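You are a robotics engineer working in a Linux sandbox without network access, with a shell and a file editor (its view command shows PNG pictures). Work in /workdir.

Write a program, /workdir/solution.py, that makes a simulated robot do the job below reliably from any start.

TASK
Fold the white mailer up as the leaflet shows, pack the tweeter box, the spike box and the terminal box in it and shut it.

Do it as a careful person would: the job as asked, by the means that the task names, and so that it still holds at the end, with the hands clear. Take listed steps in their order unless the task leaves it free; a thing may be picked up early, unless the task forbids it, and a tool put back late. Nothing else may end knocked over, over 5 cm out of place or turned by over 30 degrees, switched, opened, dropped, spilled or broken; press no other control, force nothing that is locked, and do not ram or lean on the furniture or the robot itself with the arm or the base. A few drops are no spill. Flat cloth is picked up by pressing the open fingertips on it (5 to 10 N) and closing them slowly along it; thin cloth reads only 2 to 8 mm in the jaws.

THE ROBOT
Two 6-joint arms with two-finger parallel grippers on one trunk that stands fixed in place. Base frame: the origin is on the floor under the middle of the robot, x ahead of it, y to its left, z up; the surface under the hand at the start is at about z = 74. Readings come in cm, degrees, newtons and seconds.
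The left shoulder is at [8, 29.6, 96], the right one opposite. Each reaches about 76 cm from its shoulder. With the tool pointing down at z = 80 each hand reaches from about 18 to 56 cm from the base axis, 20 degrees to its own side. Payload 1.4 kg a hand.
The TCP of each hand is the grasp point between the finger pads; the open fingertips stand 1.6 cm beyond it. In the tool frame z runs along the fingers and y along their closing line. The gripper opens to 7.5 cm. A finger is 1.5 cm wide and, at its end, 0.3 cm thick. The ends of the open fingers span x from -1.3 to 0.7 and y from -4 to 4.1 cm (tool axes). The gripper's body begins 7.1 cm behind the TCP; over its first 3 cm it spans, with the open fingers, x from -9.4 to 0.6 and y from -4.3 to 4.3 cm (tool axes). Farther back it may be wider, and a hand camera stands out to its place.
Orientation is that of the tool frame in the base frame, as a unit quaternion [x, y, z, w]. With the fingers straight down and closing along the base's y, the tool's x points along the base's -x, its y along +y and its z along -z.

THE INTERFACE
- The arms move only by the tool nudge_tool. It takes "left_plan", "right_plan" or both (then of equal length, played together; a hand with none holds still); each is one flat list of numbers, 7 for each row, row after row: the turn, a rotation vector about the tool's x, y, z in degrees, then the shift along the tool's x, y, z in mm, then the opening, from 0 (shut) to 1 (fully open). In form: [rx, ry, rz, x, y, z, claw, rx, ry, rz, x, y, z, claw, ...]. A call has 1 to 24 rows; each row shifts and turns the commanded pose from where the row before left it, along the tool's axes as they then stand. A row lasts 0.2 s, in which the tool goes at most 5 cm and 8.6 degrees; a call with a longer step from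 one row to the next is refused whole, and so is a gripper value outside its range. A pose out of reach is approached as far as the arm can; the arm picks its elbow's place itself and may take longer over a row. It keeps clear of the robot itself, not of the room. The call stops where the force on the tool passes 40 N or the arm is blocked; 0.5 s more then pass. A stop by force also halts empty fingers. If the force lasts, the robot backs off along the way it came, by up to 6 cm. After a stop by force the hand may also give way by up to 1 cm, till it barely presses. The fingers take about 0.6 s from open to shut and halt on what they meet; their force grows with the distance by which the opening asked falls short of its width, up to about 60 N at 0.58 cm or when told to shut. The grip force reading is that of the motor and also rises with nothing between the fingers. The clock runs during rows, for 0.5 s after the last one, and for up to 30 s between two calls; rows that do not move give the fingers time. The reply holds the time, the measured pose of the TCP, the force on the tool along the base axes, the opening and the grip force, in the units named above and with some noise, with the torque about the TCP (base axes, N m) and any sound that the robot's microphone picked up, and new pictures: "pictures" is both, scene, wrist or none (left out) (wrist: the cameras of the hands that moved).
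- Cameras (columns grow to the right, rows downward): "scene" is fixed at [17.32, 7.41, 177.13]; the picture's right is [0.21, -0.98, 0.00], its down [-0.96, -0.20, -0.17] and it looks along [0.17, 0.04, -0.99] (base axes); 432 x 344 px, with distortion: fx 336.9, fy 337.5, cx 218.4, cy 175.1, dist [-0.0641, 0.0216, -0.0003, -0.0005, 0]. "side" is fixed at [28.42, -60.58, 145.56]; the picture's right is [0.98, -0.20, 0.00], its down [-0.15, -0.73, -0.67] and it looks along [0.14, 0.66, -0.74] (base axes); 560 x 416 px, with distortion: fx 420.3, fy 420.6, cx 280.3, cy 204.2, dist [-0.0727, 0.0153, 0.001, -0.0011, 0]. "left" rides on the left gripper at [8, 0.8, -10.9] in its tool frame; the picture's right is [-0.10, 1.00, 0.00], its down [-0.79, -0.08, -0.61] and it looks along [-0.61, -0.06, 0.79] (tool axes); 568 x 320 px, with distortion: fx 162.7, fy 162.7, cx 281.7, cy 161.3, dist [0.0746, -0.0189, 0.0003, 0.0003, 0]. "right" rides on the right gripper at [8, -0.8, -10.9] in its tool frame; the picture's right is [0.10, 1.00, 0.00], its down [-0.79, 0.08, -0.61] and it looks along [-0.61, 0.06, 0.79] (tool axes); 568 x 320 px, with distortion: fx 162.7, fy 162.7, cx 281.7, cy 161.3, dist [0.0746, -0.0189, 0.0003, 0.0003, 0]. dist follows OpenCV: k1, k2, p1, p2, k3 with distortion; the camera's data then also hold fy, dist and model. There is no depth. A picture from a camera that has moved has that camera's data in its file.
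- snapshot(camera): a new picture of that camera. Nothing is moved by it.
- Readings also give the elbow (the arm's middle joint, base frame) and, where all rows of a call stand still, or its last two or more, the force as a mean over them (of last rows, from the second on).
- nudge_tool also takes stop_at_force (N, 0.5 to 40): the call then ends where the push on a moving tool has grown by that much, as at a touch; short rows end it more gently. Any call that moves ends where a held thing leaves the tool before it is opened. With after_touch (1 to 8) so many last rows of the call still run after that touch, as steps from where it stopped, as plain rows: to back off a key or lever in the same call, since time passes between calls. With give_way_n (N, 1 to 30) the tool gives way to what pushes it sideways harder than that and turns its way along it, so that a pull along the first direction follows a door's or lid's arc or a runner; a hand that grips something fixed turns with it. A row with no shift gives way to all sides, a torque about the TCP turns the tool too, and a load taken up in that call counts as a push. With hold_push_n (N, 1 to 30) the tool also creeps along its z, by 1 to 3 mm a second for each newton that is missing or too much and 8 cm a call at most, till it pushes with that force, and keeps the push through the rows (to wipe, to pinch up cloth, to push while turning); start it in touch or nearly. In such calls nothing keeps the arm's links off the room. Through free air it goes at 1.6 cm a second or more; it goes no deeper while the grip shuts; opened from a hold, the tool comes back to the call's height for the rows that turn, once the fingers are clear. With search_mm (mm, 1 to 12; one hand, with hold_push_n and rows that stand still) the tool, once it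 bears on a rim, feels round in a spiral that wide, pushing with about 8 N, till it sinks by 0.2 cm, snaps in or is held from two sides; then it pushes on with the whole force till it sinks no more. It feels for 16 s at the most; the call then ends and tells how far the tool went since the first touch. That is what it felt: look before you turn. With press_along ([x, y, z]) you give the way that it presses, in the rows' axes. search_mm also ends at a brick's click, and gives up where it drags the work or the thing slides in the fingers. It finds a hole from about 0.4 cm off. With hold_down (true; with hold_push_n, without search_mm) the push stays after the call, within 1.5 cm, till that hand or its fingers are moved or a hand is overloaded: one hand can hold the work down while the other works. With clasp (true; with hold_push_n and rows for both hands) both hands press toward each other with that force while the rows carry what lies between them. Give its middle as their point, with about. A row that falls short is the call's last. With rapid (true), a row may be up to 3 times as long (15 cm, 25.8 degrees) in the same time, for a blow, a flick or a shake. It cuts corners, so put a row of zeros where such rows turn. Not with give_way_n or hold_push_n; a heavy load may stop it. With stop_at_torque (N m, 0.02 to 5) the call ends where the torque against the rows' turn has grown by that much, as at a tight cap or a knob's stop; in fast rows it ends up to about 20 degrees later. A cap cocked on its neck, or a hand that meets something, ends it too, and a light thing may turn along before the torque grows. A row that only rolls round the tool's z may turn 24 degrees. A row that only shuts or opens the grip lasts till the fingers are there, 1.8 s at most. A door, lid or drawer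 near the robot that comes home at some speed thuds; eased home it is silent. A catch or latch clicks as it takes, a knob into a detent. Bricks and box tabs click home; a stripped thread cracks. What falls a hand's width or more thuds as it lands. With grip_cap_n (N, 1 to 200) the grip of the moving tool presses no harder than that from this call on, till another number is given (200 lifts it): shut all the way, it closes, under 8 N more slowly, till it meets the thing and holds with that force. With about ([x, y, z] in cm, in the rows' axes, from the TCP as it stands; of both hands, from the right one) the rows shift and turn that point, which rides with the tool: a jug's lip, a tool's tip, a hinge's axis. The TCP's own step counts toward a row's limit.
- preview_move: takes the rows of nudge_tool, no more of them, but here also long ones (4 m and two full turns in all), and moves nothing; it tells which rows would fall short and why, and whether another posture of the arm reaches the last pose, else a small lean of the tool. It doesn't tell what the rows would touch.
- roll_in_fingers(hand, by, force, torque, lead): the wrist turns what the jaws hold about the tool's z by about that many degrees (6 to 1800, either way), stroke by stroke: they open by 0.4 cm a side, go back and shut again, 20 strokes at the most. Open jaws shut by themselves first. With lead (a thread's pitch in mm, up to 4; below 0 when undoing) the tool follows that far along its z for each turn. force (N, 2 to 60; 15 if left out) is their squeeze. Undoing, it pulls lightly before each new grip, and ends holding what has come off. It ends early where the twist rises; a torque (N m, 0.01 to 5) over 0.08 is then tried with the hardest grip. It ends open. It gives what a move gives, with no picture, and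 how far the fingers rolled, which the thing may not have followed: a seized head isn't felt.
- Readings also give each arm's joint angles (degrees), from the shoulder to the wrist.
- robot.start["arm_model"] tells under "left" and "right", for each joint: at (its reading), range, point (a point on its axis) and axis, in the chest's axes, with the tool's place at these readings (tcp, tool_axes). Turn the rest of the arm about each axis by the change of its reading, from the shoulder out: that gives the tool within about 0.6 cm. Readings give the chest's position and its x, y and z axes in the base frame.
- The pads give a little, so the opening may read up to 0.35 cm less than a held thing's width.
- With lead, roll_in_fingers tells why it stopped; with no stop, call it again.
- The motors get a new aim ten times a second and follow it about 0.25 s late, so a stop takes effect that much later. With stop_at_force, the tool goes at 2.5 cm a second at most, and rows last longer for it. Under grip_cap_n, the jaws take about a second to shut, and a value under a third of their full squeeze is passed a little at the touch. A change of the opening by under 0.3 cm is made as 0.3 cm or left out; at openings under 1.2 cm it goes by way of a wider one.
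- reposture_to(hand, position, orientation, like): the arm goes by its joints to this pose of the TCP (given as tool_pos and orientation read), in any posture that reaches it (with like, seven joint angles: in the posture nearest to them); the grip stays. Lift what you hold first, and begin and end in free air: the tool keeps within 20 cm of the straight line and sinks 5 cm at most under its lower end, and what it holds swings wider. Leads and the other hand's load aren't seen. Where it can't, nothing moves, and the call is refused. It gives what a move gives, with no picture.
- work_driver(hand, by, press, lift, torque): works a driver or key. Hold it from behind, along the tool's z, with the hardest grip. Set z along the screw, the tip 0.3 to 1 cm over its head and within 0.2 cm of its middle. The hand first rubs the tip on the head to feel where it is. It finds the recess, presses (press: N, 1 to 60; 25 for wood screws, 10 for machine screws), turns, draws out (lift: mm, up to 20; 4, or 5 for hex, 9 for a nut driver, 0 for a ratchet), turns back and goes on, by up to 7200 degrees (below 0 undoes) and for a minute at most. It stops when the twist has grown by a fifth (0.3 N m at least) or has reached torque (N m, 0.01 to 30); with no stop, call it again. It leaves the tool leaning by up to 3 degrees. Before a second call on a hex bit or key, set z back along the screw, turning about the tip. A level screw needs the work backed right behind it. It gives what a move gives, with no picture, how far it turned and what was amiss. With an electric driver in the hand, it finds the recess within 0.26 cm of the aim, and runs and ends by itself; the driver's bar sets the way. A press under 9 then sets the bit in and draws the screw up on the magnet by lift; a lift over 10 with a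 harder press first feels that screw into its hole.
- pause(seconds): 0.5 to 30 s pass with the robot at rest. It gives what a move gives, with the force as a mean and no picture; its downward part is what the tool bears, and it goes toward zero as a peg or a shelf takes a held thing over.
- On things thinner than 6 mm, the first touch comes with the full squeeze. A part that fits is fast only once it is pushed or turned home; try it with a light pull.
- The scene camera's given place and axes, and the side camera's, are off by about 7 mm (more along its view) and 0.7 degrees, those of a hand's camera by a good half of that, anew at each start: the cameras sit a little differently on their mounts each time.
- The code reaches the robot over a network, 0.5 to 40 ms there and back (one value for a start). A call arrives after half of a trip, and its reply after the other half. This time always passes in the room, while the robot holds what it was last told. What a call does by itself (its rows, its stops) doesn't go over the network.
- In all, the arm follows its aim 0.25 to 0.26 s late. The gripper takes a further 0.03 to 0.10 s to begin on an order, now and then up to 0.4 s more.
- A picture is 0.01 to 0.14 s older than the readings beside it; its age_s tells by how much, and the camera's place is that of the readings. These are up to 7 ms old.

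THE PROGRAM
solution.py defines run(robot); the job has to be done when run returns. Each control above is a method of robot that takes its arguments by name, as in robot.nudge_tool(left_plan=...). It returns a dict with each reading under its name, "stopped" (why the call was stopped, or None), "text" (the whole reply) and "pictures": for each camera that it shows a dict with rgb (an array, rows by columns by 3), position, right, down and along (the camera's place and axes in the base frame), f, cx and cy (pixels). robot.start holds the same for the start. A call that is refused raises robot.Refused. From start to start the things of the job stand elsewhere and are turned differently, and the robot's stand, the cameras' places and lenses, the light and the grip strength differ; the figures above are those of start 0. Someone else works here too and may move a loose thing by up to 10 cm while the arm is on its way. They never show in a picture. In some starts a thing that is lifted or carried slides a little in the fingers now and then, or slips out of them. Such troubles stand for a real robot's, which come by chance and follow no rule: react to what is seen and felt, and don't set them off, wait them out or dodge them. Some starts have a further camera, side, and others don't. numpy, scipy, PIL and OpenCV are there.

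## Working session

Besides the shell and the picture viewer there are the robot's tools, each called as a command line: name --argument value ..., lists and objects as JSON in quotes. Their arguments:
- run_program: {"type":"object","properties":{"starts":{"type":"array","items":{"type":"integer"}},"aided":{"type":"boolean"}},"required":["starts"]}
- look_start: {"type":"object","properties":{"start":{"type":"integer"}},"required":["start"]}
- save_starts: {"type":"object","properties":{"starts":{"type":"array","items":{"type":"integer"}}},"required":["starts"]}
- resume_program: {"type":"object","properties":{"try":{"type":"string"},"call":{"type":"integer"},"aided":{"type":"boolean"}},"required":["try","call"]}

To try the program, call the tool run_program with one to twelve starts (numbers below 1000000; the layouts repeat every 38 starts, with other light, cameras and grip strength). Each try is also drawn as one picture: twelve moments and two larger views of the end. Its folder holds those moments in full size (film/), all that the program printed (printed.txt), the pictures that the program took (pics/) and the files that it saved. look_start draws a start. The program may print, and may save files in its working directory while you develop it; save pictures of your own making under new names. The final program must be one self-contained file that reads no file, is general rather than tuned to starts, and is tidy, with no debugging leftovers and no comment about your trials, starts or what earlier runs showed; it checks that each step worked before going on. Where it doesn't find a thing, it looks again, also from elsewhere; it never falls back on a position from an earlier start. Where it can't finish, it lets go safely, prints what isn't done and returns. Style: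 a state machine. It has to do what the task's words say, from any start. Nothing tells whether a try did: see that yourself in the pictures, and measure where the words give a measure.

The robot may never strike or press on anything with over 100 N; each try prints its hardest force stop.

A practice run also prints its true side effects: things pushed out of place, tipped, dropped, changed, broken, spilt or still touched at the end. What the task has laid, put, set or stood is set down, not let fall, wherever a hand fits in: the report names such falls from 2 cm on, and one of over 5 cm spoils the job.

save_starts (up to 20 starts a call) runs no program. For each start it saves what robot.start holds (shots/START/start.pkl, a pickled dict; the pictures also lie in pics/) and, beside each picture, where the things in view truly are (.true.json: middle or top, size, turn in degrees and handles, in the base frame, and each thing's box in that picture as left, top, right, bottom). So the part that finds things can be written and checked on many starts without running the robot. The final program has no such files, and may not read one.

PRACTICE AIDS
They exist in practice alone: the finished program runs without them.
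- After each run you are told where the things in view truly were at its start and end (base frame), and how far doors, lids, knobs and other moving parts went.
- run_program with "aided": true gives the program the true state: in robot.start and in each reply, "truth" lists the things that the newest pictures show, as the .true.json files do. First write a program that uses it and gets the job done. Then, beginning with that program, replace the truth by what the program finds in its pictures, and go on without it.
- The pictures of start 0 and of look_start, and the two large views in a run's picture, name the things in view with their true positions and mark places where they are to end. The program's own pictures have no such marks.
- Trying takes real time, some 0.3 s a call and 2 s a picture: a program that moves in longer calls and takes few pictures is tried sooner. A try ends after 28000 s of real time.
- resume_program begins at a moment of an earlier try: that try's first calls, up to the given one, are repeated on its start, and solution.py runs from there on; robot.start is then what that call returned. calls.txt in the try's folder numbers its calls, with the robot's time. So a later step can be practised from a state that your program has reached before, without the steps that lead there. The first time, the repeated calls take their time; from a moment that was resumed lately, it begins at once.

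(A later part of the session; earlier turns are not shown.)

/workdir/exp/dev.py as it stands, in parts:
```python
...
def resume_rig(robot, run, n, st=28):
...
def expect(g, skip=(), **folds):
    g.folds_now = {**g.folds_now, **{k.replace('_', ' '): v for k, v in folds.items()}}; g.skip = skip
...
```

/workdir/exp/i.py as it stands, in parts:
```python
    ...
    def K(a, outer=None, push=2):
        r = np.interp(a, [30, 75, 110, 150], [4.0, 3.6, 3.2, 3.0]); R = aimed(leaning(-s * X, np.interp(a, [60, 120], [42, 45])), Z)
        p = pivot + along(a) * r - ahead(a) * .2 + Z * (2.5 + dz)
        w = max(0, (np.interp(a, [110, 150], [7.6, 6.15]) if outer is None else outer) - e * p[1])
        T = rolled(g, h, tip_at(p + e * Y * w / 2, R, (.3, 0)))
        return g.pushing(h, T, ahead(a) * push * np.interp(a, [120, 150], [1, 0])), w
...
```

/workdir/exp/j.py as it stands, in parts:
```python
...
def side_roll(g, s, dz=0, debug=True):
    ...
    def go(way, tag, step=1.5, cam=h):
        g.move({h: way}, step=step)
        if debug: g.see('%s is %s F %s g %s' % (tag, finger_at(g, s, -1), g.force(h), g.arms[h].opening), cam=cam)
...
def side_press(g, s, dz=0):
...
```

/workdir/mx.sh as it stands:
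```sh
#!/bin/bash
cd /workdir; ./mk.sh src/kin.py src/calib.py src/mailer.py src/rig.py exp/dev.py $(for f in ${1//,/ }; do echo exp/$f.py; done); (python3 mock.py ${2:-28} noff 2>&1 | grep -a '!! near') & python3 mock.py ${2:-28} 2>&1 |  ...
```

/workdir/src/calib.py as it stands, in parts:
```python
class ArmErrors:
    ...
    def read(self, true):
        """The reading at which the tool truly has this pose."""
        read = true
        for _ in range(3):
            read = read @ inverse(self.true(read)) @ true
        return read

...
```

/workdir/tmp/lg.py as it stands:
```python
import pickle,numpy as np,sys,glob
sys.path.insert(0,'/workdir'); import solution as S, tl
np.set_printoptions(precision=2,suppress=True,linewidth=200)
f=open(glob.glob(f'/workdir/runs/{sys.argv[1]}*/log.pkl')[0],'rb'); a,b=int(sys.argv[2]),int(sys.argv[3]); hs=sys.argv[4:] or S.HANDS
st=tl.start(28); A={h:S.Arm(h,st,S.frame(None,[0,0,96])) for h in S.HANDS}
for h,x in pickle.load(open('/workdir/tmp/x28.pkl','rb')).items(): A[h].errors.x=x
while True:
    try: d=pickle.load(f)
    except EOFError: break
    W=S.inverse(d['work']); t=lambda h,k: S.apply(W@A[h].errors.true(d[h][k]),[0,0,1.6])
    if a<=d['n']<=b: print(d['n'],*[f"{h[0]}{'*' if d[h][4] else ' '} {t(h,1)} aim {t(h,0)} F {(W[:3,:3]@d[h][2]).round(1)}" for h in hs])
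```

```bash
cd /workdir; cat exp/i.py exp/i1.py exp/j.py exp/j1.py exp/drag.py exp/f1.py exp/h1.py; cat mock.py
```

```text
def ear(g, s, e, dz=0, debug=False, top=160):
    h = HAND[s]; pivot = np.array([s * 9.99, e * 5.9, 0])
    along = lambda a: s * X * cs(a)[0] - e * Y * cs(a)[1]; ahead = lambda a: -s * X * cs(a)[1] - e * Y * cs(a)[0]
    def K(a, outer=None, push=2):
        r = np.interp(a, [30, 75, 110, 150], [4.0, 3.6, 3.2, 3.0]); R = aimed(leaning(-s * X, np.interp(a, [60, 120], [42, 45])), Z)
        p = pivot + along(a) * r - ahead(a) * .2 + Z * (2.5 + dz)
        w = max(0, (np.interp(a, [110, 150], [7.6, 6.15]) if outer is None else outer) - e * p[1])
        T = rolled(g, h, tip_at(p + e * Y * w / 2, R, (.3, 0)))
        return g.pushing(h, T, ahead(a) * push * np.interp(a, [120, 150], [1, 0])), w
    S = shifted(K(-50, push=0)[0], y=e * 2.5)
    g.travel({h: [shifted(S, x=s * 5.5, z=1.5)]}, 0); g.move({h: S}, step=2)
    W = K
    for A in [range(-50, 11, 15), range(25, 56, 15), range(70, 101, 15), range(112, 137, 12), [148, top, top]] if debug else [list(range(-50, 101, 15)) + [112, 124, 136, 148, top, top]]:
        g.move({h: [W(a) for a in A]}, step=1.2)
        if debug: g.see('%s %s g %s' % (g.tip(h), g.force(h), g.arms[h].opening), cam=h)
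    g.call('pause', seconds=2)
    g.move({h: [W(a, 6.0, 0) for a in (145, 130, 115, 100, 85, 85)]}, step=1.2)
    if debug: g.see('back', cam=h)
    T, w = W(80, 7.2, 0); g.move({h: [(T, w), shifted(T, x=s * 7, z=1)]}, step=2); g.see('ear', cam=h)

def finger(g, s, which, u, z, tilt, w, fu=0, fz=0, y=-2.5):
    R = turn(X, 8) @ aimed(leaning(-s * X, tilt), -Y); corner = (0, which * np.sign(R[:, 1] @ X) * s * w / 2)
    return g.pushing(HAND[s], tip_at([s * u, y, z], R, corner), np.array([s * fu, 0, fz]), corner), w
def finger_at(g, s, which):
    h = HAND[s]; T = g.pose(h); p = apply(T, [0, which * np.sign(T[:3, 1] @ X) * s * g.arms[h].opening / 2, TIP]); return np.array([p[0] * s, p[2]])
def side_lift(g, s, debug=True):
    h = HAND[s]; K = lambda *k: finger(g, s, 1, *k, y=-1)[0]; S = K(26.4, .05, 13, 7.5)
    g.travel({h: [shifted(S, z=8), shifted(S, z=4)]}, 7.5)
    g.move({h: shifted(S, z=1)}, step=1.5); g.settle(h, shifted(S, z=1), 1, .2)
    miss = g.aim(h)[:3, 3] - g.pose(h)[:3, 3]; miss[2] = min(0, miss[2])
    g.move({h: [shifted(S, *miss - Z * .5), shifted(K(24.7, .05, 13, 7.5, -8, -2), *miss)]}, step=.5)
    du, dz = (finger_at(g, s, 1) - [25.2, .05]) * (not MOCK); print('  in', du, dz, g.force(h))
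    O = lambda u, z, t, fu, fz: K(u + du, z + dz, t, 7.5, fu, fz)
    A = lambda a, r, t: O(10.33 + r * cs(a)[0], .15 + r * cs(a)[1], t, -1.3 * cs(a)[1], 1.3 * cs(a)[0])
    ways = [[O(25.2, .05, 13, -8, -1), O(25.2, .6, 13, -8, 1.2), O(25.05, 1.5, 16, -7, 1.5)], [O(24.85, 2.2, 28, -5, 1.2)], [O(24.6, 2.5, 40, -3, 1.2)], [O(23.5, 2.5, 52, -1.5, 1.2)], [A(13, 12, 58)], [A(a, 12, 58) for a in (25, 38, 50, 62)]]
    for way in ways if debug else [sum(ways, [])]:
        g.move({h: way}, step=.7 if way is not ways[-1] else 1.5)
        if debug: g.see('%s %s' % (finger_at(g, s, 1), g.force(h)), cam=h)
    g.move({h: [A(48, 12.5, 58), A(32, 13, 58), A(22, 17.5, 58)]}, step=2); g.see('rel', cam=h)
    return dz
def side_roll(g, s, dz=0, debug=True):
    h = HAND[s]; K = lambda u, z, *k: finger(g, s, -1, u, z + dz, *k)
    def A(cu, cz, a, r, t, w, f): return K(cu + r * cs(a)[0], cz + r * cs(a)[1], t, w, -f * cs(a)[1], f * cs(a)[0])
    def go(way, tag, step=1.5, cam=h):
        g.move({h: way}, step=step)
        if debug: g.see('%s is %s F %s g %s' % (tag, finger_at(g, s, -1), g.force(h), g.arms[h].opening), cam=cam)
    B = lambda *k: A(10.33, .15, *k); C = lambda *k: A(10.33, 7.45, *k)
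    D = lambda a, r, f: A(9.65, 7.45, a, r, 0, min(7.5, np.interp(a, [180, 215], [12, 10.3]) - 9.65 - r * cs(a)[0]), f)
    go([B(18, 17.5, 58, 0, 0), B(20, 14, 58, 0, 0), B(25, 11.2, 60, 0, 0)], 'under', 2)
    go([B(45, 11.2, 60, 0, .5), B(65, 11.2, 55, 2, 1), B(80, 11.2, 48, 5, 1), B(90, 11.2, 42, 7.5, 1.5)], 'up')
    go([C(105, 3.8, 38, 7.5, 3.5), C(125, 3.8, 30, 7.5, 3.5)], 'top', .8)
    go([C(150, 4, 18, 7.5, 2), C(175, 4.2, 8, 7.5, 2)], 'flat', .8, 'side')
    go([D(195, 3.8, 4), D(215, 3.8, 3)], 'over', .8)
    go([D(230, 4, 2), D(245, 4.2, 1)], 'down', .8, 'side')
    T = tip_at([s * 10, -2.5, 3 + dz], turn(X, 8) @ aimed(-Z, -Y)); go([(T, 1.3)], 'near', .8); go([(T, 0)] * 4, 'squeeze')
    go([3] * 3, 'open')
def side_pry(g, s):
    h = HAND[s]; c = Crease((s * 17.3, -2.5), s * X, 7.9)
    g.travel({h: standing([s * 24, -2.5, 8], aimed(leaning(-s * X, 13), -Y))})
    dz, a = pry(g, h, c, -Y, 8, 1.9, 55, tilt=15, give=.1, w=4); let_go(g, h, c, a); g.see('rel', cam=h)
    return dz
def side_roll(g, s, dz=0, debug=True):
    h = HAND[s]; K = lambda u, z, *k: finger(g, s, -1, u, z + dz, *k)
    def A(cu, cz, a, r, t, w, f): return K(cu + r * cs(a)[0], cz + r * cs(a)[1], t, w, -f * cs(a)[1], f * cs(a)[0])
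    def go(way, tag, step=1.5, cam=h):
        g.move({h: way}, step=step)
        if debug: g.see('%s is %s F %s g %s' % (tag, finger_at(g, s, -1), g.force(h), g.arms[h].opening), cam=cam)
    B = lambda *k: A(10.33, .15, *k); C = lambda *k: A(10.1, 7.9, *k)
    D = lambda a, r, f: A(9.8, 7.8, a, r, 0, min(7.5, np.interp(a, [180, 215], [12, 10.3]) - 9.8 - r * cs(a)[0]), f)
    go([K(27.5, 4, 45, 0), K(27.3, 1.5, 55, 0), K(24.3, 1.5, 55, 0)], 'under', 1.5)
    go([B(20, 13.3, 56, 0, .5), B(45, 12.6, 60, 0, 1), B(65, 12.2, 55, 2, 1), B(80, 12, 48, 5, 1), B(92, 11.8, 42, 7.5, 1.5)], 'up')
    go([C(115, 3.8, 34, 7.5, 2), C(140, 3.8, 24, 7.5, 2)], 'top', .8)
    go([C(160, 3.8, 14, 7.5, 2), C(180, 3.8, 6, 7.5, 2)], 'flat', .8, 'side')
    go([D(200, 3.8, 2), D(218, 3.8, 2)], 'over', .8)
    go([D(232, 4, 2), D(245, 4.3, 1)], 'down', .8, 'side')
    T = tip_at([s * 10, -2.5, 3 + dz], turn(X, 8) @ aimed(-Z, -Y)); go([(T, 1.3)], 'near', .8); go([(T, 0)] * 4, 'squeeze')
    go([3] * 3, 'open')
def side_roll(g, s, dz=0, debug=True, d=2.6):
    h = HAND[s]; K = lambda u, z, *k: finger(g, s, -1, u, z + dz, *k)
    def A(cu, cz, a, r, t, w, f): return K(cu + r * cs(a)[0], cz + r * cs(a)[1], t, w, -f * cs(a)[1], f * cs(a)[0])
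    def go(way, tag, step=1.5, cam=h):
        g.move({h: way}, step=step)
        if debug: g.see('%s is %s F %s g %s' % (tag, finger_at(g, s, -1), g.force(h), g.arms[h].opening), cam=cam)
    B = lambda *k: A(10.33, .15, *k)
    C = lambda a, t, out, f: A(10.33, 7.45, a, d, t, min(7.5, (out - 10.33 - d * cs(a)[0]) / cs(t)[0]), f)
    go([K(27.5, 4, 45, 0), K(27.3, 1.5, 55, 0), K(24.3, 1.5, 55, 0)], 'under', 1.5)
    go([B(20, 13.3, 58, 0, .5), B(40, 12.8, 62, 0, 1), B(60, 12.4, 62, 0, 1)], 'lift', 2)
    go([B(40, 12.4, 64, 0, 0), B(27, 11.5, 66, 0, 0), B(24, 9.5, 66, 0, 0)], 'free', 2)
    go([B(40, 9.5, 64, 0, .7), B(60, 9.5, 56, 0, 1.3), B(80, 9.5, 42, 2, 1.3), B(97, 9.5, 28, 4.5, 2.5)], 'up')
    go([C(125, 24, 13, 5)], 'top', .8); go([C(145, 20, 12.5, 5)], 'top', .8); go([C(165, 15, 12, 4.5)], 'top', .8); go([C(185, 8, 11.3, 4.5)], 'top', .8)
    go([C(205, 2, 10.8, 4)], 'top', .8); go([C(222, 0, 10.5, 3)], 'top', .8)
    T = lambda z: tip_at([s * 10, -2.5, z + dz], turn(X, 8) @ aimed(-Z, -Y)); go([(T(5), 1.5)], 'near', .8); go([(T(3.5), 1.5), (T(2), 1.5)], 'deep', .8); go([0] * 4, 'squeeze')
    go([4] * 3, 'open')
def run(robot):
    g = resume_rig(robot, '063', 148); h = 'left'; s = -1; PALM = (.3, 0, -7.1)
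    expect(g, ('outer', 'top', 'inner', 'ear'), front=85, back=88, lid=-17, left_front_ear=88, left_back_ear=88)
    def go(y, z, lean, w, f=0):
        R = turn(X, lean) @ aimed(-Z, -Y); T = frame(R, [s * 10, y, z] - R @ PALM)
        r = g.move({h: (g.pushing(h, T, -Z * f, PALM), w)}, step=.8); g.see('%s %s F %s g %s' % (g.tip(h), apply(g.pose(h), PALM), g.force(h), g.arms[h].opening), cam=h); return r
    go(-2.6, 8.2, 40, 1.5, 5)
    r = g.move({h: [0] * 5}, grip_cap_n=5); g.see('squeeze %s %s' % (g.arms[h].opening, r.get('left_grasp_force')))
    go(-2.6, 8.0, 40, 0, 10); go(-2.6, 7.8, 40, 0, 16); g.call('pause', seconds=2); g.see()
    g.move({h: [1.6] * 3}, grip_cap_n=200); g.see()
    go(-2.6, 9.5, 40, 1.6); g.move({h: [4] * 3}); g.see('open', cam=h); lift_off(g, h, 8); g.see('up', cam=h)
PALM = (.3, 0, -7.1)
def side_roll(g, s, dz=0, debug=True):
    h = HAND[s]; K = lambda u, z, *k: finger(g, s, -1, u, z + dz, *k)
    def A(cu, cz, a, r, t, w, f): return K(cu + r * cs(a)[0], cz + r * cs(a)[1], t, w, -f * cs(a)[1], f * cs(a)[0])
    def go(way, tag, step=1.5, cam=h):
        g.move({h: way}, step=step)
        if debug: g.see('%s is %s F %s g %s' % (tag, finger_at(g, s, -1), g.force(h), g.arms[h].opening), cam=cam)
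    B = lambda *k: A(10.33, .15, *k); C = lambda *k: A(10.1, 7.9, *k)
    D = lambda a, r, f: A(9.8, 7.8, a, r, 0, min(7.5, np.interp(a, [180, 215], [12, 10.4]) - 9.8 - r * cs(a)[0]), f)
    go([K(27.5, 4, 45, 0), K(27.3, 1.5, 55, 0), K(24.3, 1.5, 55, 0)], 'under', 1.5)
    go([B(20, 13.3, 56, 0, .5), B(45, 12.6, 60, 0, 1), B(65, 12.2, 55, 2, 1), B(80, 12, 48, 5, 1), B(92, 11.8, 42, 7.5, 1.5), C(115, 3.8, 34, 7.5, 2), C(140, 3.8, 24, 7.5, 2), C(160, 3.8, 14, 7.5, 2)], 'up')
    go([C(180, 3.8, 6, 7.5, 2), D(200, 3.8, 2), D(218, 3.9, 2), D(232, 4.3, 2), D(240, 5, 1)], 'down', .8)
    g.move({h: [0] * 4}, grip_cap_n=200); g.see('squeeze %s' % g.arms[h].opening, cam=h)
def side_press(g, s, dz=0):
    h = HAND[s]; u = s * g.tip(h)[0] if not MOCK else 10
    def P(z, f=0):
        R = turn(X, 38) @ aimed(-Z, -Y); return g.pushing(h, frame(R, [s * u, -2.6, z + dz] - R @ PALM), -Z * f, PALM)
    g.move({h: [1.6] * 2 + [P(9.3), P(8.2, 3)]}, step=1.2); g.see('on %s F %s' % (apply(g.pose(h), PALM), g.force(h)), cam=h)
    g.move({h: [0] * 4}, grip_cap_n=5)
    for f in range(8, 36, 5):
        r = g.move({h: P(8.0, f)}, step=.8); g.see('%s %s F %s g %s' % (f, apply(g.pose(h), PALM), g.force(h), g.arms[h].opening), cam=h)
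        if 'click' in r['text'] or g.force(h)[2] > 31 or (MOCK and f > 20): break
    g.move({h: [1.6] * 3}, grip_cap_n=200); g.see('loose', cam=h)
    g.move({h: [P(9.5), 4.5, shifted(P(9.5), z=7.5)]}, step=2); g.see('side', cam=h)
def grasp_pose(g, h, p, yaw, lean=20):
    along = turn(Z, yaw) @ X; out = outward(g, h, p); along = along * np.sign(along @ out)
    return tip_at(p, aimed(leaning(along, lean), -along))
def pick(g, h, name):
    t = [t for t in g.truth if t['name'] == name][0]; c = apply(inverse(g.work), t['centre']); yaw = t['yaw'] - math.degrees(math.atan2(g.work[1, 0], g.work[0, 0])) + (90 if t['size'][0] < t['size'][1] else 0)
    G = grasp_pose(g, h, [c[0], c[1], .6], yaw)
    g.travel({h: [shifted(G, z=12), shifted(G, z=4)]}, 7.5); g.move({h: shifted(G, z=.6)}, step=1.2); g.settle(h, G, 2, .15)
    g.move({h: [0] * 2}, grip_cap_n=25); g.show('picked', h); z = g.tip(h)[2]
    g.move({h: shifted(g.aim(h), z=4)}, step=1.5); return z
def put(g, h, G, w):
    g.move({h: shifted(G, z=.8)}, step=1.5); g.settle(h, shifted(G, z=.15), 2, .15); g.move({h: [w] * 2}, grip_cap_n=200); g.show('put', h)
def hold_base(g, s, force=22, come=True):
    k = HAND[-s]; R = aimed(leaning(s * X, 15), -s * X)
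    if come: g.travel({k: [standing([-s * 12, -3, 16], aimed(leaning(s * X, 10), -s * X - Y)), standing([-s * 4.5, 0, 11], R)]}, 0)
    hold(g, k, (-s * 4.5, -.5), force, R, side=s * X * 3)
def run(robot):
    g = resume_rig(robot, '064', 166); h = 'right'
    expect(g, ('base',), front=88, back=88, lid=-19, left_front_ear=90, left_back_ear=90, left_outer=90, left_top=90, left_inner=90, right_back_ear=-38, right_front_ear=-7)
    lift_off(g, h, 11); g.see('start', relocate=True)
    g.travel({h: standing([22, -3, 14], aimed(-Z, -Y))}); g.see(cam=h)
    z = pick(g, h, 'terminal box'); G = grasp_pose(g, h, apply(inverse(g.work), [48, -42, 74 + z]), 90)
    g.travel({h: shifted(G, z=4)}); put(g, h, G, 7); lift_off(g, h, 8)
    hold_base(g, 1)
    expect(g, ('base', 'right front ear')); ear(g, 1, -1); expect(g, ('base', 'right back ear'), right_front_ear=88); ear(g, 1, 1)
    expect(g, ('base', 'right outer', 'right top', 'right inner'), right_back_ear=88)
    dz = side_pry(g, 1); side_roll(g, 1, dz); side_press(g, 1, dz)
def level_pose(x, y, yaw): return frame(turn(Z, yaw), [x, y, 74.0])
def yaw_of(T): return math.degrees(math.atan2(T[1, 0], T[0, 0]))
def pressing(g, hand, point, lean=15):
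    out = unit(g.arms[hand].outward(point) + [0, SIDES[hand], 0]); return standing(point, aimed(leaning(out, lean), -out))
def drag(g, M, goal, edge=22.3):
    spots = np.array([(x, y, CARD) for x in np.arange(-24, 25, 1.0) for y in np.arange(-12, 31, 1.0)])
    depth = np.array([depth_inside(o, spots) for o in OUTLINES.values()]); size = np.array([np.linalg.norm(o - o.mean(0), axis=1).mean() for o in OUTLINES.values()])[depth.argmax(0)]
    spots, size = spots[depth.max(0) > 1.6], size[depth.max(0) > 1.6]
    path = [blend(M, goal, s) for s in np.linspace(0, 1, 5)]
    P = np.array([apply(T, spots) for T in path])
    good = {}
    for h in HANDS:
        r = np.linalg.norm((P - g.arms[h].kin.points[0])[..., :2], axis=2)
        good[h] = np.minimum(np.minimum(52 - r.max(0), r.min(0) - 24), 2 * (P[..., 0].min(0) - max(edge + 1, 26)))
    sep = (P[:, :, None, 1] - P[:, None, :, 1]).min(0)
    score = np.minimum(np.minimum(np.minimum(good['left'][:, None], good['right'][None, :]), sep - 14), 2) - 5 * (size[:, None] + size) / (np.linalg.norm(spots[:, None] - spots, axis=2) + 1)
    i, j = np.unravel_index(score.argmax(), score.shape); print('spots', spots[i], spots[j], score.max())
    g.work = np.eye(4); K = dict(zip(HANDS, (i, j)))
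    W = {h: shifted(pressing(g, h, P[2, k]), *(P[0, k] - P[2, k])) for h, k in K.items()}
    g.travel({h: shifted(W[h], z=4) for h in HANDS}, 0)
    g.move({h: shifted(W[h], z=-.3) for h in HANDS}, step=1.0)
    for h in HANDS: g.show('down', h)
    n = int(max(np.linalg.norm(P[-1, k] - P[0, k]) for k in K.values()) / 1.2) + 2
    Ts = [M] * 4 + [blend(M, goal, s) for s in np.linspace(0, 1.0, min(n, 20))]
    push = dict(hold_push_n=4, press_along=[float(v) for v in W['left'][:3, :3].T @ -Z])
    g.move({h: [shifted(W[h], *(apply(T, spots[k]) - P[0, k] - [0, 0, .3])) for T in Ts] for h, k in K.items()}, **push)
    for _ in range(2):
        miss = {h: (P[-1, k] - g.tip(h)) * [1, 1, 0] for h, k in K.items()}
        for h in HANDS: g.show('end', h); print('   miss', miss[h])
        if max(np.linalg.norm(m) for m in miss.values()) < 1: break
        g.move({h: shifted(g.aim(h), *miss[h]) for h in HANDS}, step=1, **push)
    g.move({h: shifted(g.aim(h), *((g.tip(h) - apply(g.aim(h), [0, 0, TIP])) * [1, 1, 0] + [0, 0, 7])) for h in HANDS}, step=2)
    for h in HANDS: g.show('up', h)
def run(robot):
    g = dev_rig(robot); g.see(relocate=True); M = g.work
    for k, goal in enumerate([level_pose(35, 0, -45), level_pose(36, -3, 0), level_pose(36, -3, 0)]):
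        drag(g, M, goal); g.work = goal; g.see(relocate=True); M = goal if MOCK else g.work
        if abs(yaw_of(M)) < 5: break
    checkpoint(g, 'A')
def run(robot):
    g = resume_rig(robot, '052', 66); n = -1
    front(g, n, .28, 1); swing(g, n)
    g.travel({'left': standing([-20, -10, 10], aimed(leaning(X, 30), -Y))}, 0)
    hold_base(g, -1)
    ear(g, -1, -1, debug=True); ear(g, -1, 1, debug=True)
    side_pry(g, -1)
"""offline kinematic stand-in for the robot: python3 mock.py START [log.pkl]"""
import sys, pickle, os, numpy as np
from scipy.spatial.transform import Rotation as Rot
sys.path.insert(0,'/workdir'); import solution as S, tl
class Mock:
    class Refused(Exception): pass
    def __init__(s, st):
        s.st=st; s.start=tl.start(st); s.r={k:v for k,v in s.start.items() if k not in('arm_model',)}; s.r['text']=''
        s.T={h:S.frame(Rot.from_quat(s.r[h+'_orientation']).as_matrix(),s.r[h+'_tool_pos']) for h in S.HANDS}
        s.r['truth']=list(tl.truth(st).values()); s.calls=0
    def nudge_tool(s, left_plan=None, right_plan=None, **o):
        s.r['stopped']=None; s.calls+=1
        for h,p in zip(S.HANDS,(left_plan,right_plan)):
            if p is None: continue
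            p=np.reshape(p,(-1,7)); assert len(p)<=24
            if 'stop_at_force' in o: p=p[:max(1,len(p)//2)]; s.r['stopped']='the force on the tool changed by as much as was asked'
            for row in p:
                assert np.linalg.norm(row[:3])<=8.6 and np.linalg.norm(row[3:6])<=50, row
                s.T[h]=s.T[h]@S.frame(Rot.from_rotvec(np.radians(row[:3])).as_matrix(),row[3:6]/10); s.r[h+'_opening']=7.5*row[6]
            s.r[h+'_tool_pos']=list(s.T[h][:3,3]); s.r[h+'_orientation']=list(Rot.from_matrix(s.T[h][:3,:3]).as_quat())
        s.r['time_s']+=.5+.2*len(p if p is not None else np.reshape(left_plan,(-1,7)))
        return dict(s.r)
    def snapshot(s,camera): return dict(s.r)
    def pause(s,seconds): return dict(s.r)
os.makedirs('/workdir/tmp/mock',exist_ok=True); os.chdir('/workdir/tmp/mock'); m=Mock(int(sys.argv[1])); S.run(m); print('mock done',m.calls,'calls',m.r['time_s'])
```

resume_program --try "064_start28" --call 166 --aided true

```text
start 28: the program ran to its end; ended at 350 s after 68 calls; force stops 0; side effects: mailer is still touched; picture: runs/065_start28/film.png
truly, at the start (base frame, cm): white mailer middle [35.5, 1.8, 74.1], turned -90.0 degrees; tweeter box middle [50.2, 34.7, 74.9], turned 11.0 degrees; white mailer inside top [35.9, 1.8, 74.3], turned -90.0 degrees; spike box middle [58.6, -23.6, 74.8], turned 80.0 degrees; terminal box middle [41.7, -29.9, 74.8], turned 43.0 degrees; white mailer left outer wall middle [35.4, 15.8, 74.1], turned to -0.0 degrees (shut 90.0, open 0.0); white mailer left front ear middle [26.0, 14.4, 74.1], turned to -0.0 degrees (shut 90.0, open 0.0); white mailer left wall top middle [35.4, 19.8, 74.1], turned to 0.0 degrees (shut 90.0, open 0.0); red lead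 middle [36.4, -63.0, 74.3]; white mailer front wall middle [25.9, 1.8, 74.1], turned to -0.0 degrees (shut 90.0, open 0.0); white mailer left back ear middle [44.8, 14.5, 74.1], turned to 0.0 degrees (shut 90.0, open 0.0); white mailer left inner wall middle [35.4, 23.7, 74.1], turned to 0.0 degrees (shut 90.0, open 0.0); white mailer back wall middle [45.0, 1.8, 74.1], turned to -0.0 degrees (shut 90.0, open 0.0); red plug middle [48.8, -60.6, 74.7], turned -90.0 degrees; red plug middle [48.8, -65.4, 74.7], turned -90.0 degrees; white mailer right front ear middle [26.1, -10.9, 74.1], turned to -0.0 degrees (shut 90.0, open 0.0)
truly, at the end (base frame, cm): white mailer middle [39.3, 6.8, 74.1], turned -92.0 degrees; tweeter box middle [50.2, 34.7, 74.9], turned 11.0 degrees; white mailer inside top [39.7, 6.8, 74.3], turned -92.0 degrees; spike box middle [58.6, -23.6, 74.8], turned 80.0 degrees; terminal box middle [48.4, -42.1, 74.8], turned -2.0 degrees; white mailer front wall middle [33.5, 7.0, 77.8], turned to 90.6 degrees (shut 90.0, open 0.0); white mailer right inner wall middle [38.7, -12.6, 79.5], turned to 50.4 degrees (shut 90.0, open 0.0); white mailer right front ear middle [35.8, -3.2, 77.6], turned to 86.4 degrees (shut 90.0, open 0.0); white mailer right wall top middle [38.8, -10.9, 76.1], turned to 1.4 degrees (shut 90.0, open 0.0); white mailer back wall middle [45.3, 6.6, 77.8], turned to 89.3 degrees (shut 90.0, open 0.0); white mailer right back ear middle [42.3, -3.5, 77.7], turned to 86.1 degrees (shut 90.0, open 0.0); white mailer right lid wing middle [46.9, -5.4, 86.8], turned to 0.0 degrees (shut 90.0, open 0.0); white mailer right outer wall middle [38.9, -7.1, 75.1], turned to 15.1 degrees (shut 90.0, open 0.0); white mailer left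 inner wall middle [39.7, 16.4, 77.9], turned to 89.9 degrees (shut 90.0, open 0.0); white mailer left front ear middle [36.5, 16.9, 77.6], turned to 89.5 degrees (shut 90.0, open 0.0); white mailer left outer wall middle [39.7, 17.2, 77.8], turned to 89.6 degrees (shut 90.0, open 0.0)
truly, parts that move: white mailer left outer wall turns from 90 (shut) to 0 (open) degrees: -0 at the start, -0 to 90.5 on the way, 89.6 at the end; white mailer left front ear turns from 90 (shut) to 0 (open) degrees: -0 at the start, -0 to 90 on the way, 89.5 at the end; white mailer left wall top turns from 90 (shut) to 0 (open) degrees: 0 at the start, 0 to 91.6 on the way, 89.6 at the end; white mailer front wall turns from 90 (shut) to 0 (open) degrees: -0 at the start, -0 to 91 on the way, 90.6 at the end; white mailer left back ear turns from 90 (shut) to 0 (open) degrees: 0 at the start, 0 to 90 on the way, 89.5 at the end; white mailer left inner wall turns from 90 (shut) to 0 (open) degrees: 0 at the start, 0 to 124.8 on the way, 89.9 at the end; white mailer back wall turns from 90 (shut) to 0 (open) degrees: -0 at the start, -0 to 89.3 on the way, 89.3 at the end; white mailer right front ear turns from 90 (shut) to 0 (open) degrees: -0 at the start, -7.1 to 159.2 on the way, 86.4 at the end
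#168 t=250 start back=88 front=88 LbackE=90 LfrontE=90 Linner=89 Louter=90 Ltop=90 lid=-19 RfrontE=-7 d [-0.2  0.4] -2 
#170 t=253   d [0. 0.] 0 
  picked r tip [31.36  3.07  0.53] aim [31.4   2.59 -0.59] F [0.7 0.1 1.6] g 4.46
  put r tip [40.95 12.17  0.63] aim [41.29 11.91 -0.46] F [-0.2 -0.4  0.3] g 6.96
  hold l tip [-3.97 -0.96 -0.02] aim [-5.66 -4.4  -4.43] F [-2.8 -1.  21.8] g 0.0
#192 t=293 ear front=91 RfrontE=87 d [0.  0.1] 0 
#199 t=306 ear back=89 RbackE=87 d [0.  0.1] 0 
  in [-0.06  0.03  0.27] [10.79  0.54  8.4 ]
  pried 66.1 r 7.68 [ 3.62 -0.69  4.4 ]
#207 t=320 rel Rinner=26 d [0.  0.1] 0 
#209 t=323 under is [24.42  2.14] F [ 0.1  0.  -0.2] g 0.0  d [0.  0.1] 0 
#211 t=328 up is [7.27 9.85] F [ 2.6  -0.02  0.1 ] g 7.5 Rinner=37 Router=55 Rtop=5 d [0.1 0.1] 0 
  >>212 stopped in row 11 (right hand): the held thing left the tool; the commanded pose is now the measured one
#213 t=331 down is [10.05  7.2 ] F [ 0.3   0.01 -0.1 ] g 3.0 RbackE=88 RfrontE=89 Rinner=29 Router=72 Rtop=2 d [ 0.3 -0. ] 0 
#215 t=333 squeeze 0.28 Rinner=16 Router=72 Rtop=11 d [-1.3  0.3] -0 
#217 t=336 on [11.22 -2.59  8.32] F [ 1.31 -0.26  2.8 ] RbackE=86 RfrontE=86 Rinner=67 Router=0 d [-7.5  1.2] 4 
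#220 t=339 8 [10.8  -2.7   8.22] F [ 0.93 -4.07 10.6 ] g 0.28 Rinner=85 Rtop=3 d [-7.6  1.8] 1 
#222 t=340 13 [10.84 -2.7   8.13] F [ 0.67 -2.08 15.  ] g 0.28 Rinner=87 Rtop=1 d [-7.6  1.8] 1 
#224 t=342 18 [10.84 -2.77  8.09] F [ 0.85 -1.57 21.3 ] g 0.28 Rinner=88 d [-7.6  1.8] 1 
#226 t=343 23 [10.97 -2.88  7.97] F [ 1.16 -1.86 25.8 ] g 0.28 Rtop=-1 d [-7.6  1.8] 1 
#228 t=344 28 [11.15 -3.19  7.5 ] F [ 0.62 -0.48 28.3 ] g 0.28  d [-7.6  1.8] 1 
#230 t=345 33 [11.21 -3.2   7.47] F [ 1.27 -2.26 34.5 ] g 0.28 Rinner=90 d [-7.6  1.8] 1 
#232 t=347 loose Rinner=80 Rtop=-2 d [-7.6  1.8] 1 
#234 t=350 side Rinner=50 Router=15 Rtop=1 d [-7.5  2. ] -0
```

```bash
cd /workdir; cat mont.py; ls runs/065_start28/pics | head -50; cat runs/058_start28/printed.txt | tail -30
```

```text
"""mont.py RUN cam x0,y0,x1,y1|all scale cols [first:last]"""
import sys,glob,cv2,numpy as np,os
d=sorted(glob.glob(f'/workdir/runs/{sys.argv[1]}*'))[-1] if sys.argv[1]!='L' else sorted(glob.glob('/workdir/runs/*'))[-1]
fs=sorted(f for c in sys.argv[2].split(',') for f in (glob.glob(f'{d}/pics/*_{c}.png') if c!='film' else glob.glob(f'{d}/film/*.png')))
if len(sys.argv)>6:
    a=sys.argv[6]; fs=eval(f'fs[{a}]') if ':' in a else [fs[int(k)] for k in a.split(',')]
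sc=float(sys.argv[4]);cols=int(sys.argv[5]);ims=[]
for f in fs:
    im=cv2.imread(f)
    if 'left.' in f or 'right.' in f: im=im[::-1,::-1]
    if sys.argv[3]!='all': x0,y0,x1,y1=map(int,sys.argv[3].split(',')); im=im[y0:y1,x0:x1]
    im=cv2.resize(im,None,fx=sc,fy=sc,interpolation=cv2.INTER_CUBIC); cv2.putText(im,os.path.basename(f)[:-4],(3,14),0,.45,(0,0,255),1); ims.append(im)
H=max(i.shape[0] for i in ims);W=max(i.shape[1] for i in ims)
ims=[np.pad(i,((0,H-i.shape[0]),(0,W-i.shape[1]),(0,0))) for i in ims]
while len(ims)%cols: ims.append(ims[0]*0)
o=np.vstack([np.hstack(ims[k:k+cols]) for k in range(0,len(ims),cols)]); cv2.imwrite('/workdir/tmp/a.png',o); print(d,len(fs),o.shape)
211_left.json
211_left.png
213_scene.json
213_scene.png
215_right.json
215_right.png
240_right.json
240_right.png
247_right.json
247_right.png
256_right.json
256_right.png
258_right.json
258_right.png
261_right.json
261_right.png
263_right.json
263_right.png
265_right.json
265_right.png
267_right.json
267_right.png
270_right.json
270_right.png
272_right.json
272_right.png
274_right.json
274_right.png
276_right.json
276_right.png
278_right.json
278_right.png
281_right.json
281_right.png
283_right.json
283_right.png
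285_right.json
285_right.png
  in [ 0.13 -0.03 -0.01] [-10.2  -0.2   5.5]
  pried 58.0 r 7.66 [-5.  -1.8  6. ]
#131 t=213 rel back=88 front=84 LbackE=84 LfrontE=87 Linner=22 RbackE=-38 RfrontE=-7 d [-0.1 -0.1] 1 
#133 t=216 under is [24.57  1.2 ] F [-1.7  0.9 -1.7] g 0.0 lid=-19 d [-0.1 -0.1] 1 
#135 t=219 up is [ 9.81 12.46] F [-1.3  0.6  1.6] g 7.46 back=86 LbackE=86 Linner=50 Louter=65 Ltop=12 d [-0.1 -0.1] 1 
#137 t=220 top is [ 7.13 10.59] F [-1.4 -0.9  0.6] g 7.45 LbackE=87 Linner=68 Louter=72 Ltop=13 d [-0.1 -0.1] 1 
#139 t=222 flat is [6.79 7.82] F [-0.7 -0.7  0.8] g 7.45 Linner=96 Louter=69 d [-0.1 -0.1] 1 
#141 t=224 over is [7.69 5.97] F [-0.7 -0.5  3.4] g 3.46 front=85 LbackE=89 LfrontE=89 Linner=119 Louter=85 Ltop=10 d [-0.1 -0.1] 1 
#143 t=225 down is [8.17 4.64] F [-0.3  0.1  4.3] g 2.36 LbackE=90 LfrontE=90 Linner=139 Louter=90 Ltop=11 d [-0.1 -0.1] 1 
#145 t=226 near is [8.96 4.52] F [0.1 0.9 6. ] g 1.44 Linner=129 Ltop=37 d [-0.1 -0.1] 1 
#147 t=228 squeeze is [9.47 4.38] F [-0.5 -1.2  5.4] g 0.87 Linner=125 Ltop=53 d [-0.1 -0.1] 1 
#149 t=230 open is [8.03 3.87] F [0.9 0.2 2.2] g 2.96 Linner=118 Louter=89 Ltop=38 d [-0.1 -0.1] 1 
```

View /workdir/runs/065_start28/film.png

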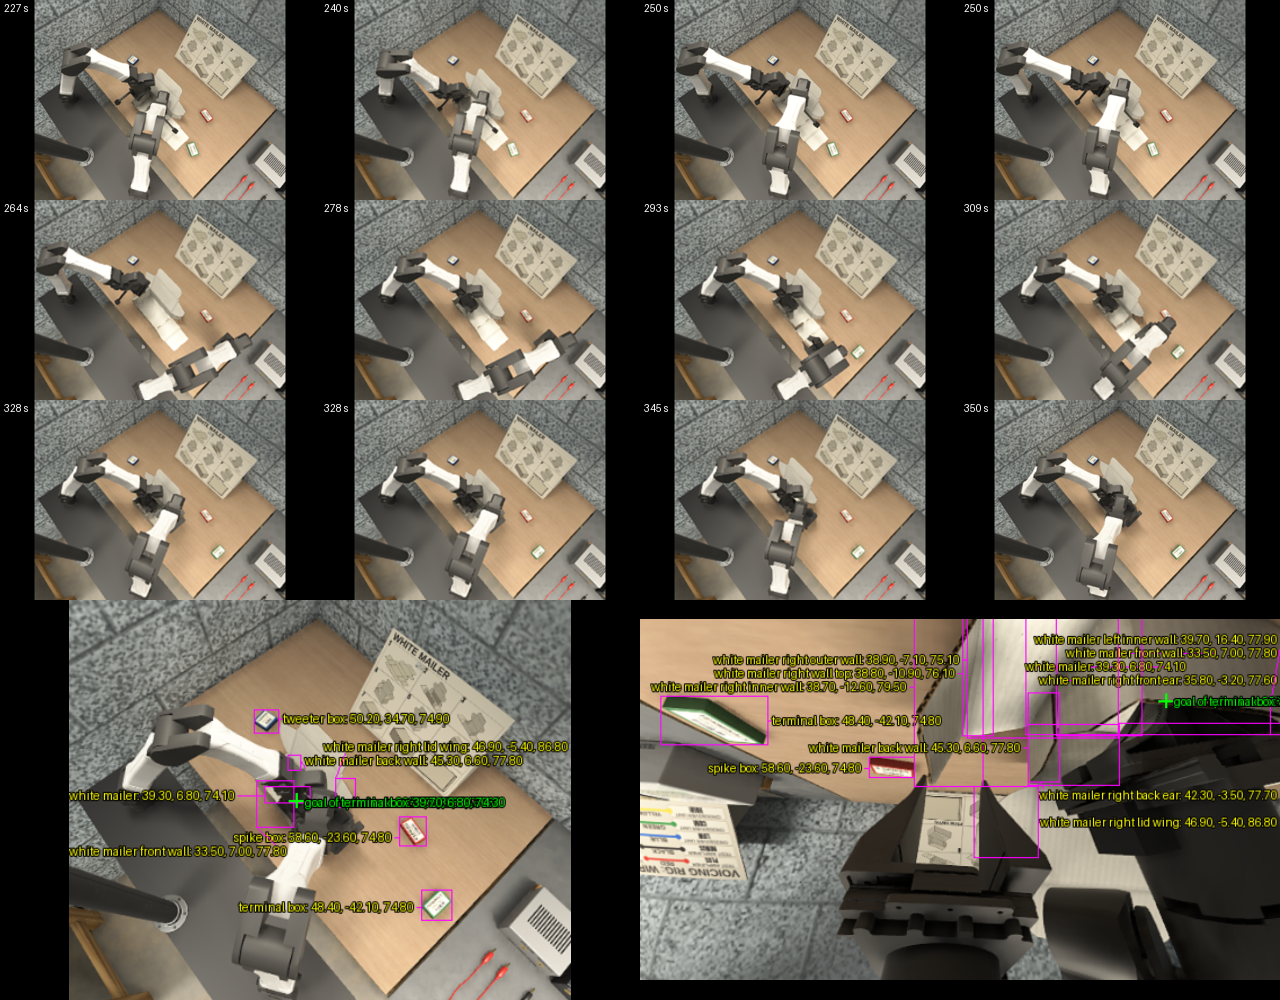

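```bash
cd /workdir; python3 mont.py 065 right all 1 2 3:9; python3 tmp/lg.py 065 208 216 right
```

```text
/workdir/runs/065_start28 6 (960, 1136, 3)
208 r* [24.42 -2.59  2.14] aim [24.3  -2.5   1.77] F [ 0.1  0.  -0.2]
210 r* [10.93 -2.06  9.06] aim [10.29 -2.62  8.19] F [ 2.6 -0.   0.1]
212 r* [11.54 -2.72  7.37] aim [ 9.47 -2.74  3.54] F [ 0.3  0.  -0.1]
214 r* [11.17 -2.53  7.48] aim [11.54 -2.72  7.37] F [0.1 0.2 3.1]
216 r* [11.24  2.99  1.63] aim [11.71  2.18  0.99] F [ 1.3 -0.3  2.8]
```

View /workdir/tmp/a.png

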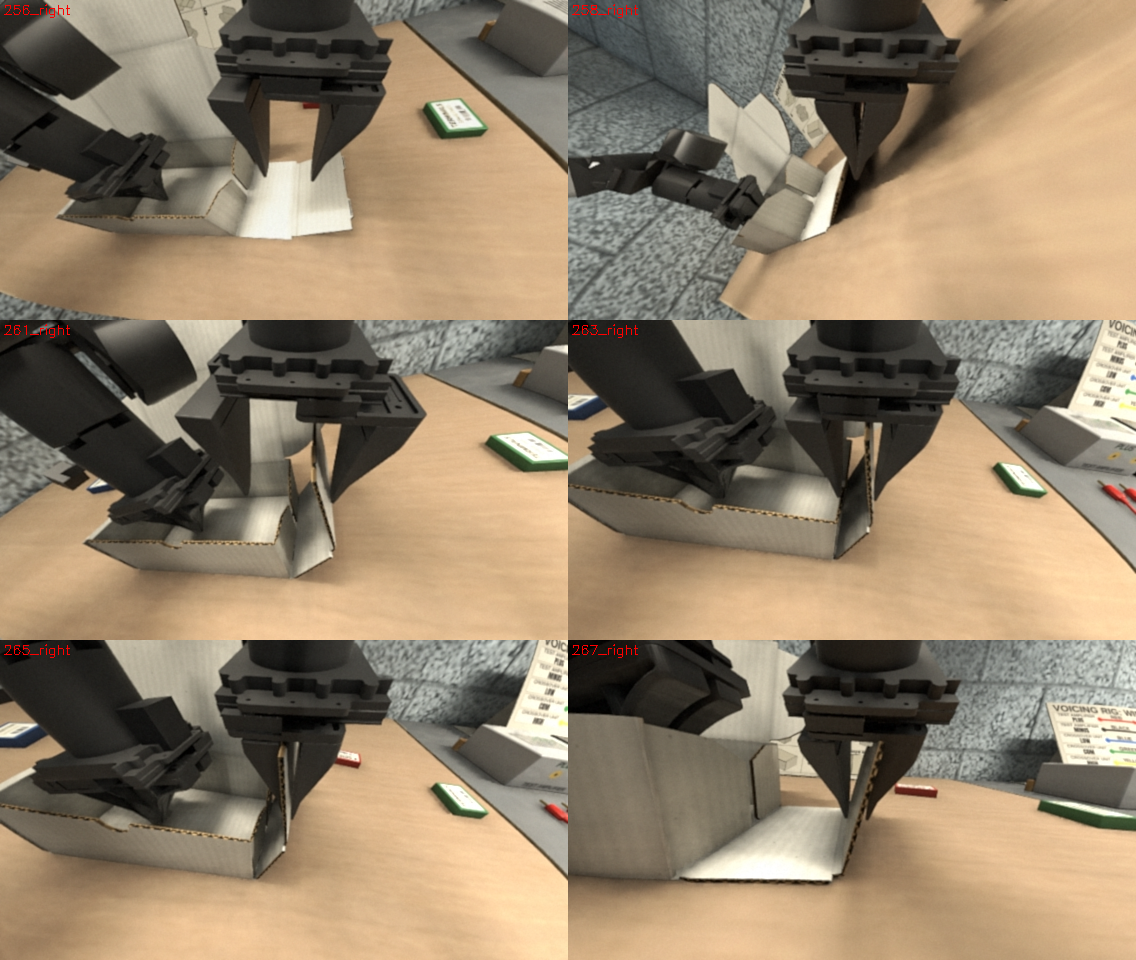

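```bash
cd /workdir; python3 - <<'E'
import re
s=open('exp/j.py').read()
s=s.replace("""    go([K(27.5, 4, 45, 0), K(27.3, 1.5, 55, 0), K(24.3, 1.5, 55, 0)], 'under', 1.5)
    go([B(20, 13.3, 56, 0, .5), B(45, 12.6, 60, 0, 1), B(65, 12.2, 55, 2, 1), B(80, 12, 48, 5, 1), B(92, 11.8, 42, 7.5, 1.5), C(115, 3.8, 34, 7.5, 2), C(140, 3.8, 24, 7.5, 2), C(160, 3.8, 14, 7.5, 2)], 'up')
""","""    go([K(27.5, 4, 45, 0), K(27.3, .3, 55, 0), K(25, .3, 56, 0), K(22.8, .4, 56, 0, -1.5)], 'under', 1.5)
    go([B(12, 12.2, 58, 0, .5), B(30, 12, 60, 0, 1), B(45, 11.8, 60, 0, 1)], 'lift')
    go([B(65, 11.5, 55, 2, 1), B(80, 11.3, 48, 5, 1), B(92, 11.2, 42, 7.5, 1.5)], 'up')
    go([C(115, 3.8, 34, 7.5, 2), C(140, 3.8, 24, 7.5, 2), C(160, 3.8, 14, 7.5, 2)], 'top')
""")
open('exp/j.py','w').write(s)
E
cat > exp/j1.py <<'E'
def run(robot):
    g = resume_rig(robot, '065', 207); h = 'right'
    expect(g, ('base', 'right outer', 'right top', 'right inner'), front=88, back=88, lid=-19, left_front_ear=90, left_back_ear=90, left_outer=90, left_top=90, left_inner=90, right_back_ear=88, right_front_ear=88)
    side_roll(g, 1, .27); side_press(g, 1, .27)
E
./mx.sh lib,h,i,j,j1
```

```text
mock done 14 calls 25.000000000000007
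  !! near call 216 r finger-right front ear 0.1 row 10; r finger-right back ear 0.6 row 10
  !! near call 218 r finger-right front ear -0.1 row 0; r finger-right back ear 0.6 row 0
  !! near call 220 r finger-right front ear -0.1 row 3; r finger-right back ear -0.1 row 3
  !! near call 222 r finger-right front ear 0.0 row 0; r finger-right back ear -0.1 row 0
  !! near call 223 r finger-right front ear 0.0 row 0; r finger-right back ear -0.1 row 0
  !! near call 225 r finger-right front ear 0.0 row 0; r finger-right back ear -0.1 row 0
  !! near call 227 r finger-right front ear 0.0 row 0; r finger-right back ear -0.1 row 0
  !! near call 229 r finger-right front ear 0.0 row 0; r finger-right back ear -0.1 row 0
  !! near call 231 r finger-right front ear 0.5 row 0; r finger-right back ear 0.5 row 0
  !! near call 233 r finger-right back ear 0.5 row 0
```

resume_program --try "065_start28" --call 207 --aided true

```text
start 28: the program ran to its end; ended at 348 s after 31 calls; force stops 0; side effects: mailer is still touched; picture: runs/066_start28/film.png
truly, at the start (base frame, cm): white mailer middle [35.5, 1.8, 74.1], turned -90.0 degrees; tweeter box middle [50.2, 34.7, 74.9], turned 11.0 degrees; white mailer inside top [35.9, 1.8, 74.3], turned -90.0 degrees; spike box middle [58.6, -23.6, 74.8], turned 80.0 degrees; terminal box middle [41.7, -29.9, 74.8], turned 43.0 degrees; white mailer left outer wall middle [35.4, 15.8, 74.1], turned to -0.0 degrees (shut 90.0, open 0.0); white mailer left front ear middle [26.0, 14.4, 74.1], turned to -0.0 degrees (shut 90.0, open 0.0); white mailer left wall top middle [35.4, 19.8, 74.1], turned to 0.0 degrees (shut 90.0, open 0.0); red lead middle [36.4, -63.0, 74.3]; white mailer front wall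 middle [25.9, 1.8, 74.1], turned to -0.0 degrees (shut 90.0, open 0.0); white mailer left back ear middle [44.8, 14.5, 74.1], turned to 0.0 degrees (shut 90.0, open 0.0); white mailer left inner wall middle [35.4, 23.7, 74.1], turned to 0.0 degrees (shut 90.0, open 0.0); white mailer back wall middle [45.0, 1.8, 74.1], turned to -0.0 degrees (shut 90.0, open 0.0); red plug middle [48.8, -60.6, 74.7], turned -90.0 degrees; red plug middle [48.8, -65.4, 74.7], turned -90.0 degrees; white mailer right front ear middle [26.1, -10.9, 74.1], turned to -0.0 degrees (shut 90.0, open 0.0)
truly, at the end (base frame, cm): white mailer middle [37.1, -0.7, 74.1], turned -92.0 degrees; tweeter box middle [50.2, 34.7, 74.9], turned 11.0 degrees; white mailer inside top [37.5, -0.7, 74.3], turned -92.0 degrees; spike box middle [58.6, -23.6, 74.8], turned 80.0 degrees; terminal box middle [37.9, -30.5, 74.8], turned 45.0 degrees; white mailer left inner wall middle [37.4, 9.0, 77.9], turned to 89.3 degrees (shut 90.0, open 0.0); white mailer left outer wall middle [37.4, 9.7, 77.8], turned to 89.6 degrees (shut 90.0, open 0.0); white mailer left front ear middle [34.1, 9.5, 77.8], turned to 89.5 degrees (shut 90.0, open 0.0); white mailer right lid wing middle [44.9, -12.9, 86.8], turned to 0.0 degrees (shut 90.0, open 0.0); white mailer front wall middle [31.1, -0.4, 77.8], turned to 88.1 degrees (shut 90.0, open 0.0); white mailer left wall top middle [37.4, 9.4, 81.5], turned to 90.1 degrees (shut 90.0, open 0.0); white mailer back wall middle [43.1, -0.9, 77.8], turned to 88.0 degrees (shut 90.0, open 0.0); white mailer right back ear middle [44.3, -13.0, 77.6], turned to -37.5 degrees (shut 90.0, open 0.0); white mailer lid middle [45.3, -1.0, 86.8], turned to -19.1 degrees (shut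 90.0, open 0.0); white mailer right front ear middle [30.3, -13.1, 77.7], turned to -7.0 degrees (shut 90.0, open 0.0); white mailer right outer wall middle [36.6, -14.7, 74.2], turned to 0.0 degrees (shut 90.0, open 0.0)
truly, parts that move: white mailer left outer wall turns from 90 (shut) to 0 (open) degrees: -0 at the start, -0 to 89.6 on the way, 89.6 at the end; white mailer left front ear turns from 90 (shut) to 0 (open) degrees: -0 at the start, -0 to 89.5 on the way, 89.5 at the end; white mailer left wall top turns from 90 (shut) to 0 (open) degrees: 0 at the start, 0 to 90.3 on the way, 90.1 at the end; white mailer front wall turns from 90 (shut) to 0 (open) degrees: -0 at the start, -0 to 88.1 on the way, 88.1 at the end; white mailer left back ear turns from 90 (shut) to 0 (open) degrees: 0 at the start, 0 to 89.5 on the way, 89.5 at the end; white mailer left inner wall turns from 90 (shut) to 0 (open) degrees: 0 at the start, 0 to 89.3 on the way, 89.3 at the end; white mailer back wall turns from 90 (shut) to 0 (open) degrees: -0 at the start, -0 to 88 on the way, 88 at the end; white mailer right front ear turns from 90 (shut) to 0 (open) degrees: -0 at the start, -7 to -0 on the way, -7 at the end
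  >>208 right hand out of reach, approached as far as the arm can: row 8 (row 8: joint 4 at its end (1 is at the shoulder); short by 0.9 cm and 3.0 degrees)
#209 t=319 under is [32.23 16.36] F [ 0.05 -1.6  -0.2 ] g 0.0 back=88 front=88 LfrontE=90 Linner=89 Louter=90 Ltop=90 lid=-19 RbackE=-38 RfrontE=-7 d [ 0. -0.] -0 
#211 t=323 lift is [18.65  8.48] F [ 0.16  1.41 -1.5 ] g 0.0 LbackE=90 d [ 0. -0.] -0 
#213 t=325 up is [ 9.7  11.59] F [ 1.37  0.94 -0.7 ] g 7.48  d [ 0. -0.] -0 
#215 t=327 top is [6.69 9.06] F [ 0.43 -0.99  0.1 ] g 7.48  d [ 0. -0.] -0 
  >>216 the right forearm leant on something, up to 5 N
#217 t=330 down is [7.32 4.19] F [0.09 0.2  0.7 ] g 3.26  d [ 0.1 -0. ] -0 
#219 t=332 squeeze 0.0  d [ 0.1 -0. ] -0 
  >>220 the right forearm leant on something, up to 9 N
#221 t=334 on [ 9.34 -2.94  7.84] F [0.99 0.33 1.9 ]  d [ 0.1 -0. ] -0 
#224 t=337 8 [ 9.37 -2.98  7.67] F [ 0.25 -1.49  7.2 ] g 0.0  d [ 0.1 -0. ] -0 
#226 t=338 13 [ 9.47 -3.02  7.57] F [ 0.52 -3.79 12.6 ] g 0.0  d [ 0.1 -0. ] -0 
#228 t=340 18 [ 9.43 -3.1   7.48] F [-0.09 -3.5  18.3 ] g 0.0  d [ 0.1 -0. ] -0 
#230 t=341 23 [ 9.49 -3.26  7.38] F [ 0.02 -3.7  20.2 ] g 0.0  d [ 0.1 -0. ] -0 
#232 t=342 28 [ 9.56 -3.43  7.12] F [ 0.59 -5.98 25.4 ] g 0.0  d [ 0.1 -0. ] -0 
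#234 t=343 33 [ 9.72 -3.67  6.8 ] F [-0.24 -5.11 28.9 ] g 0.0  d [ 0.1 -0. ] -0 
#236 t=344 loose  d [ 0.1 -0. ] -0 
#238 t=348 side  d [ 0.1 -0. ] -0
```

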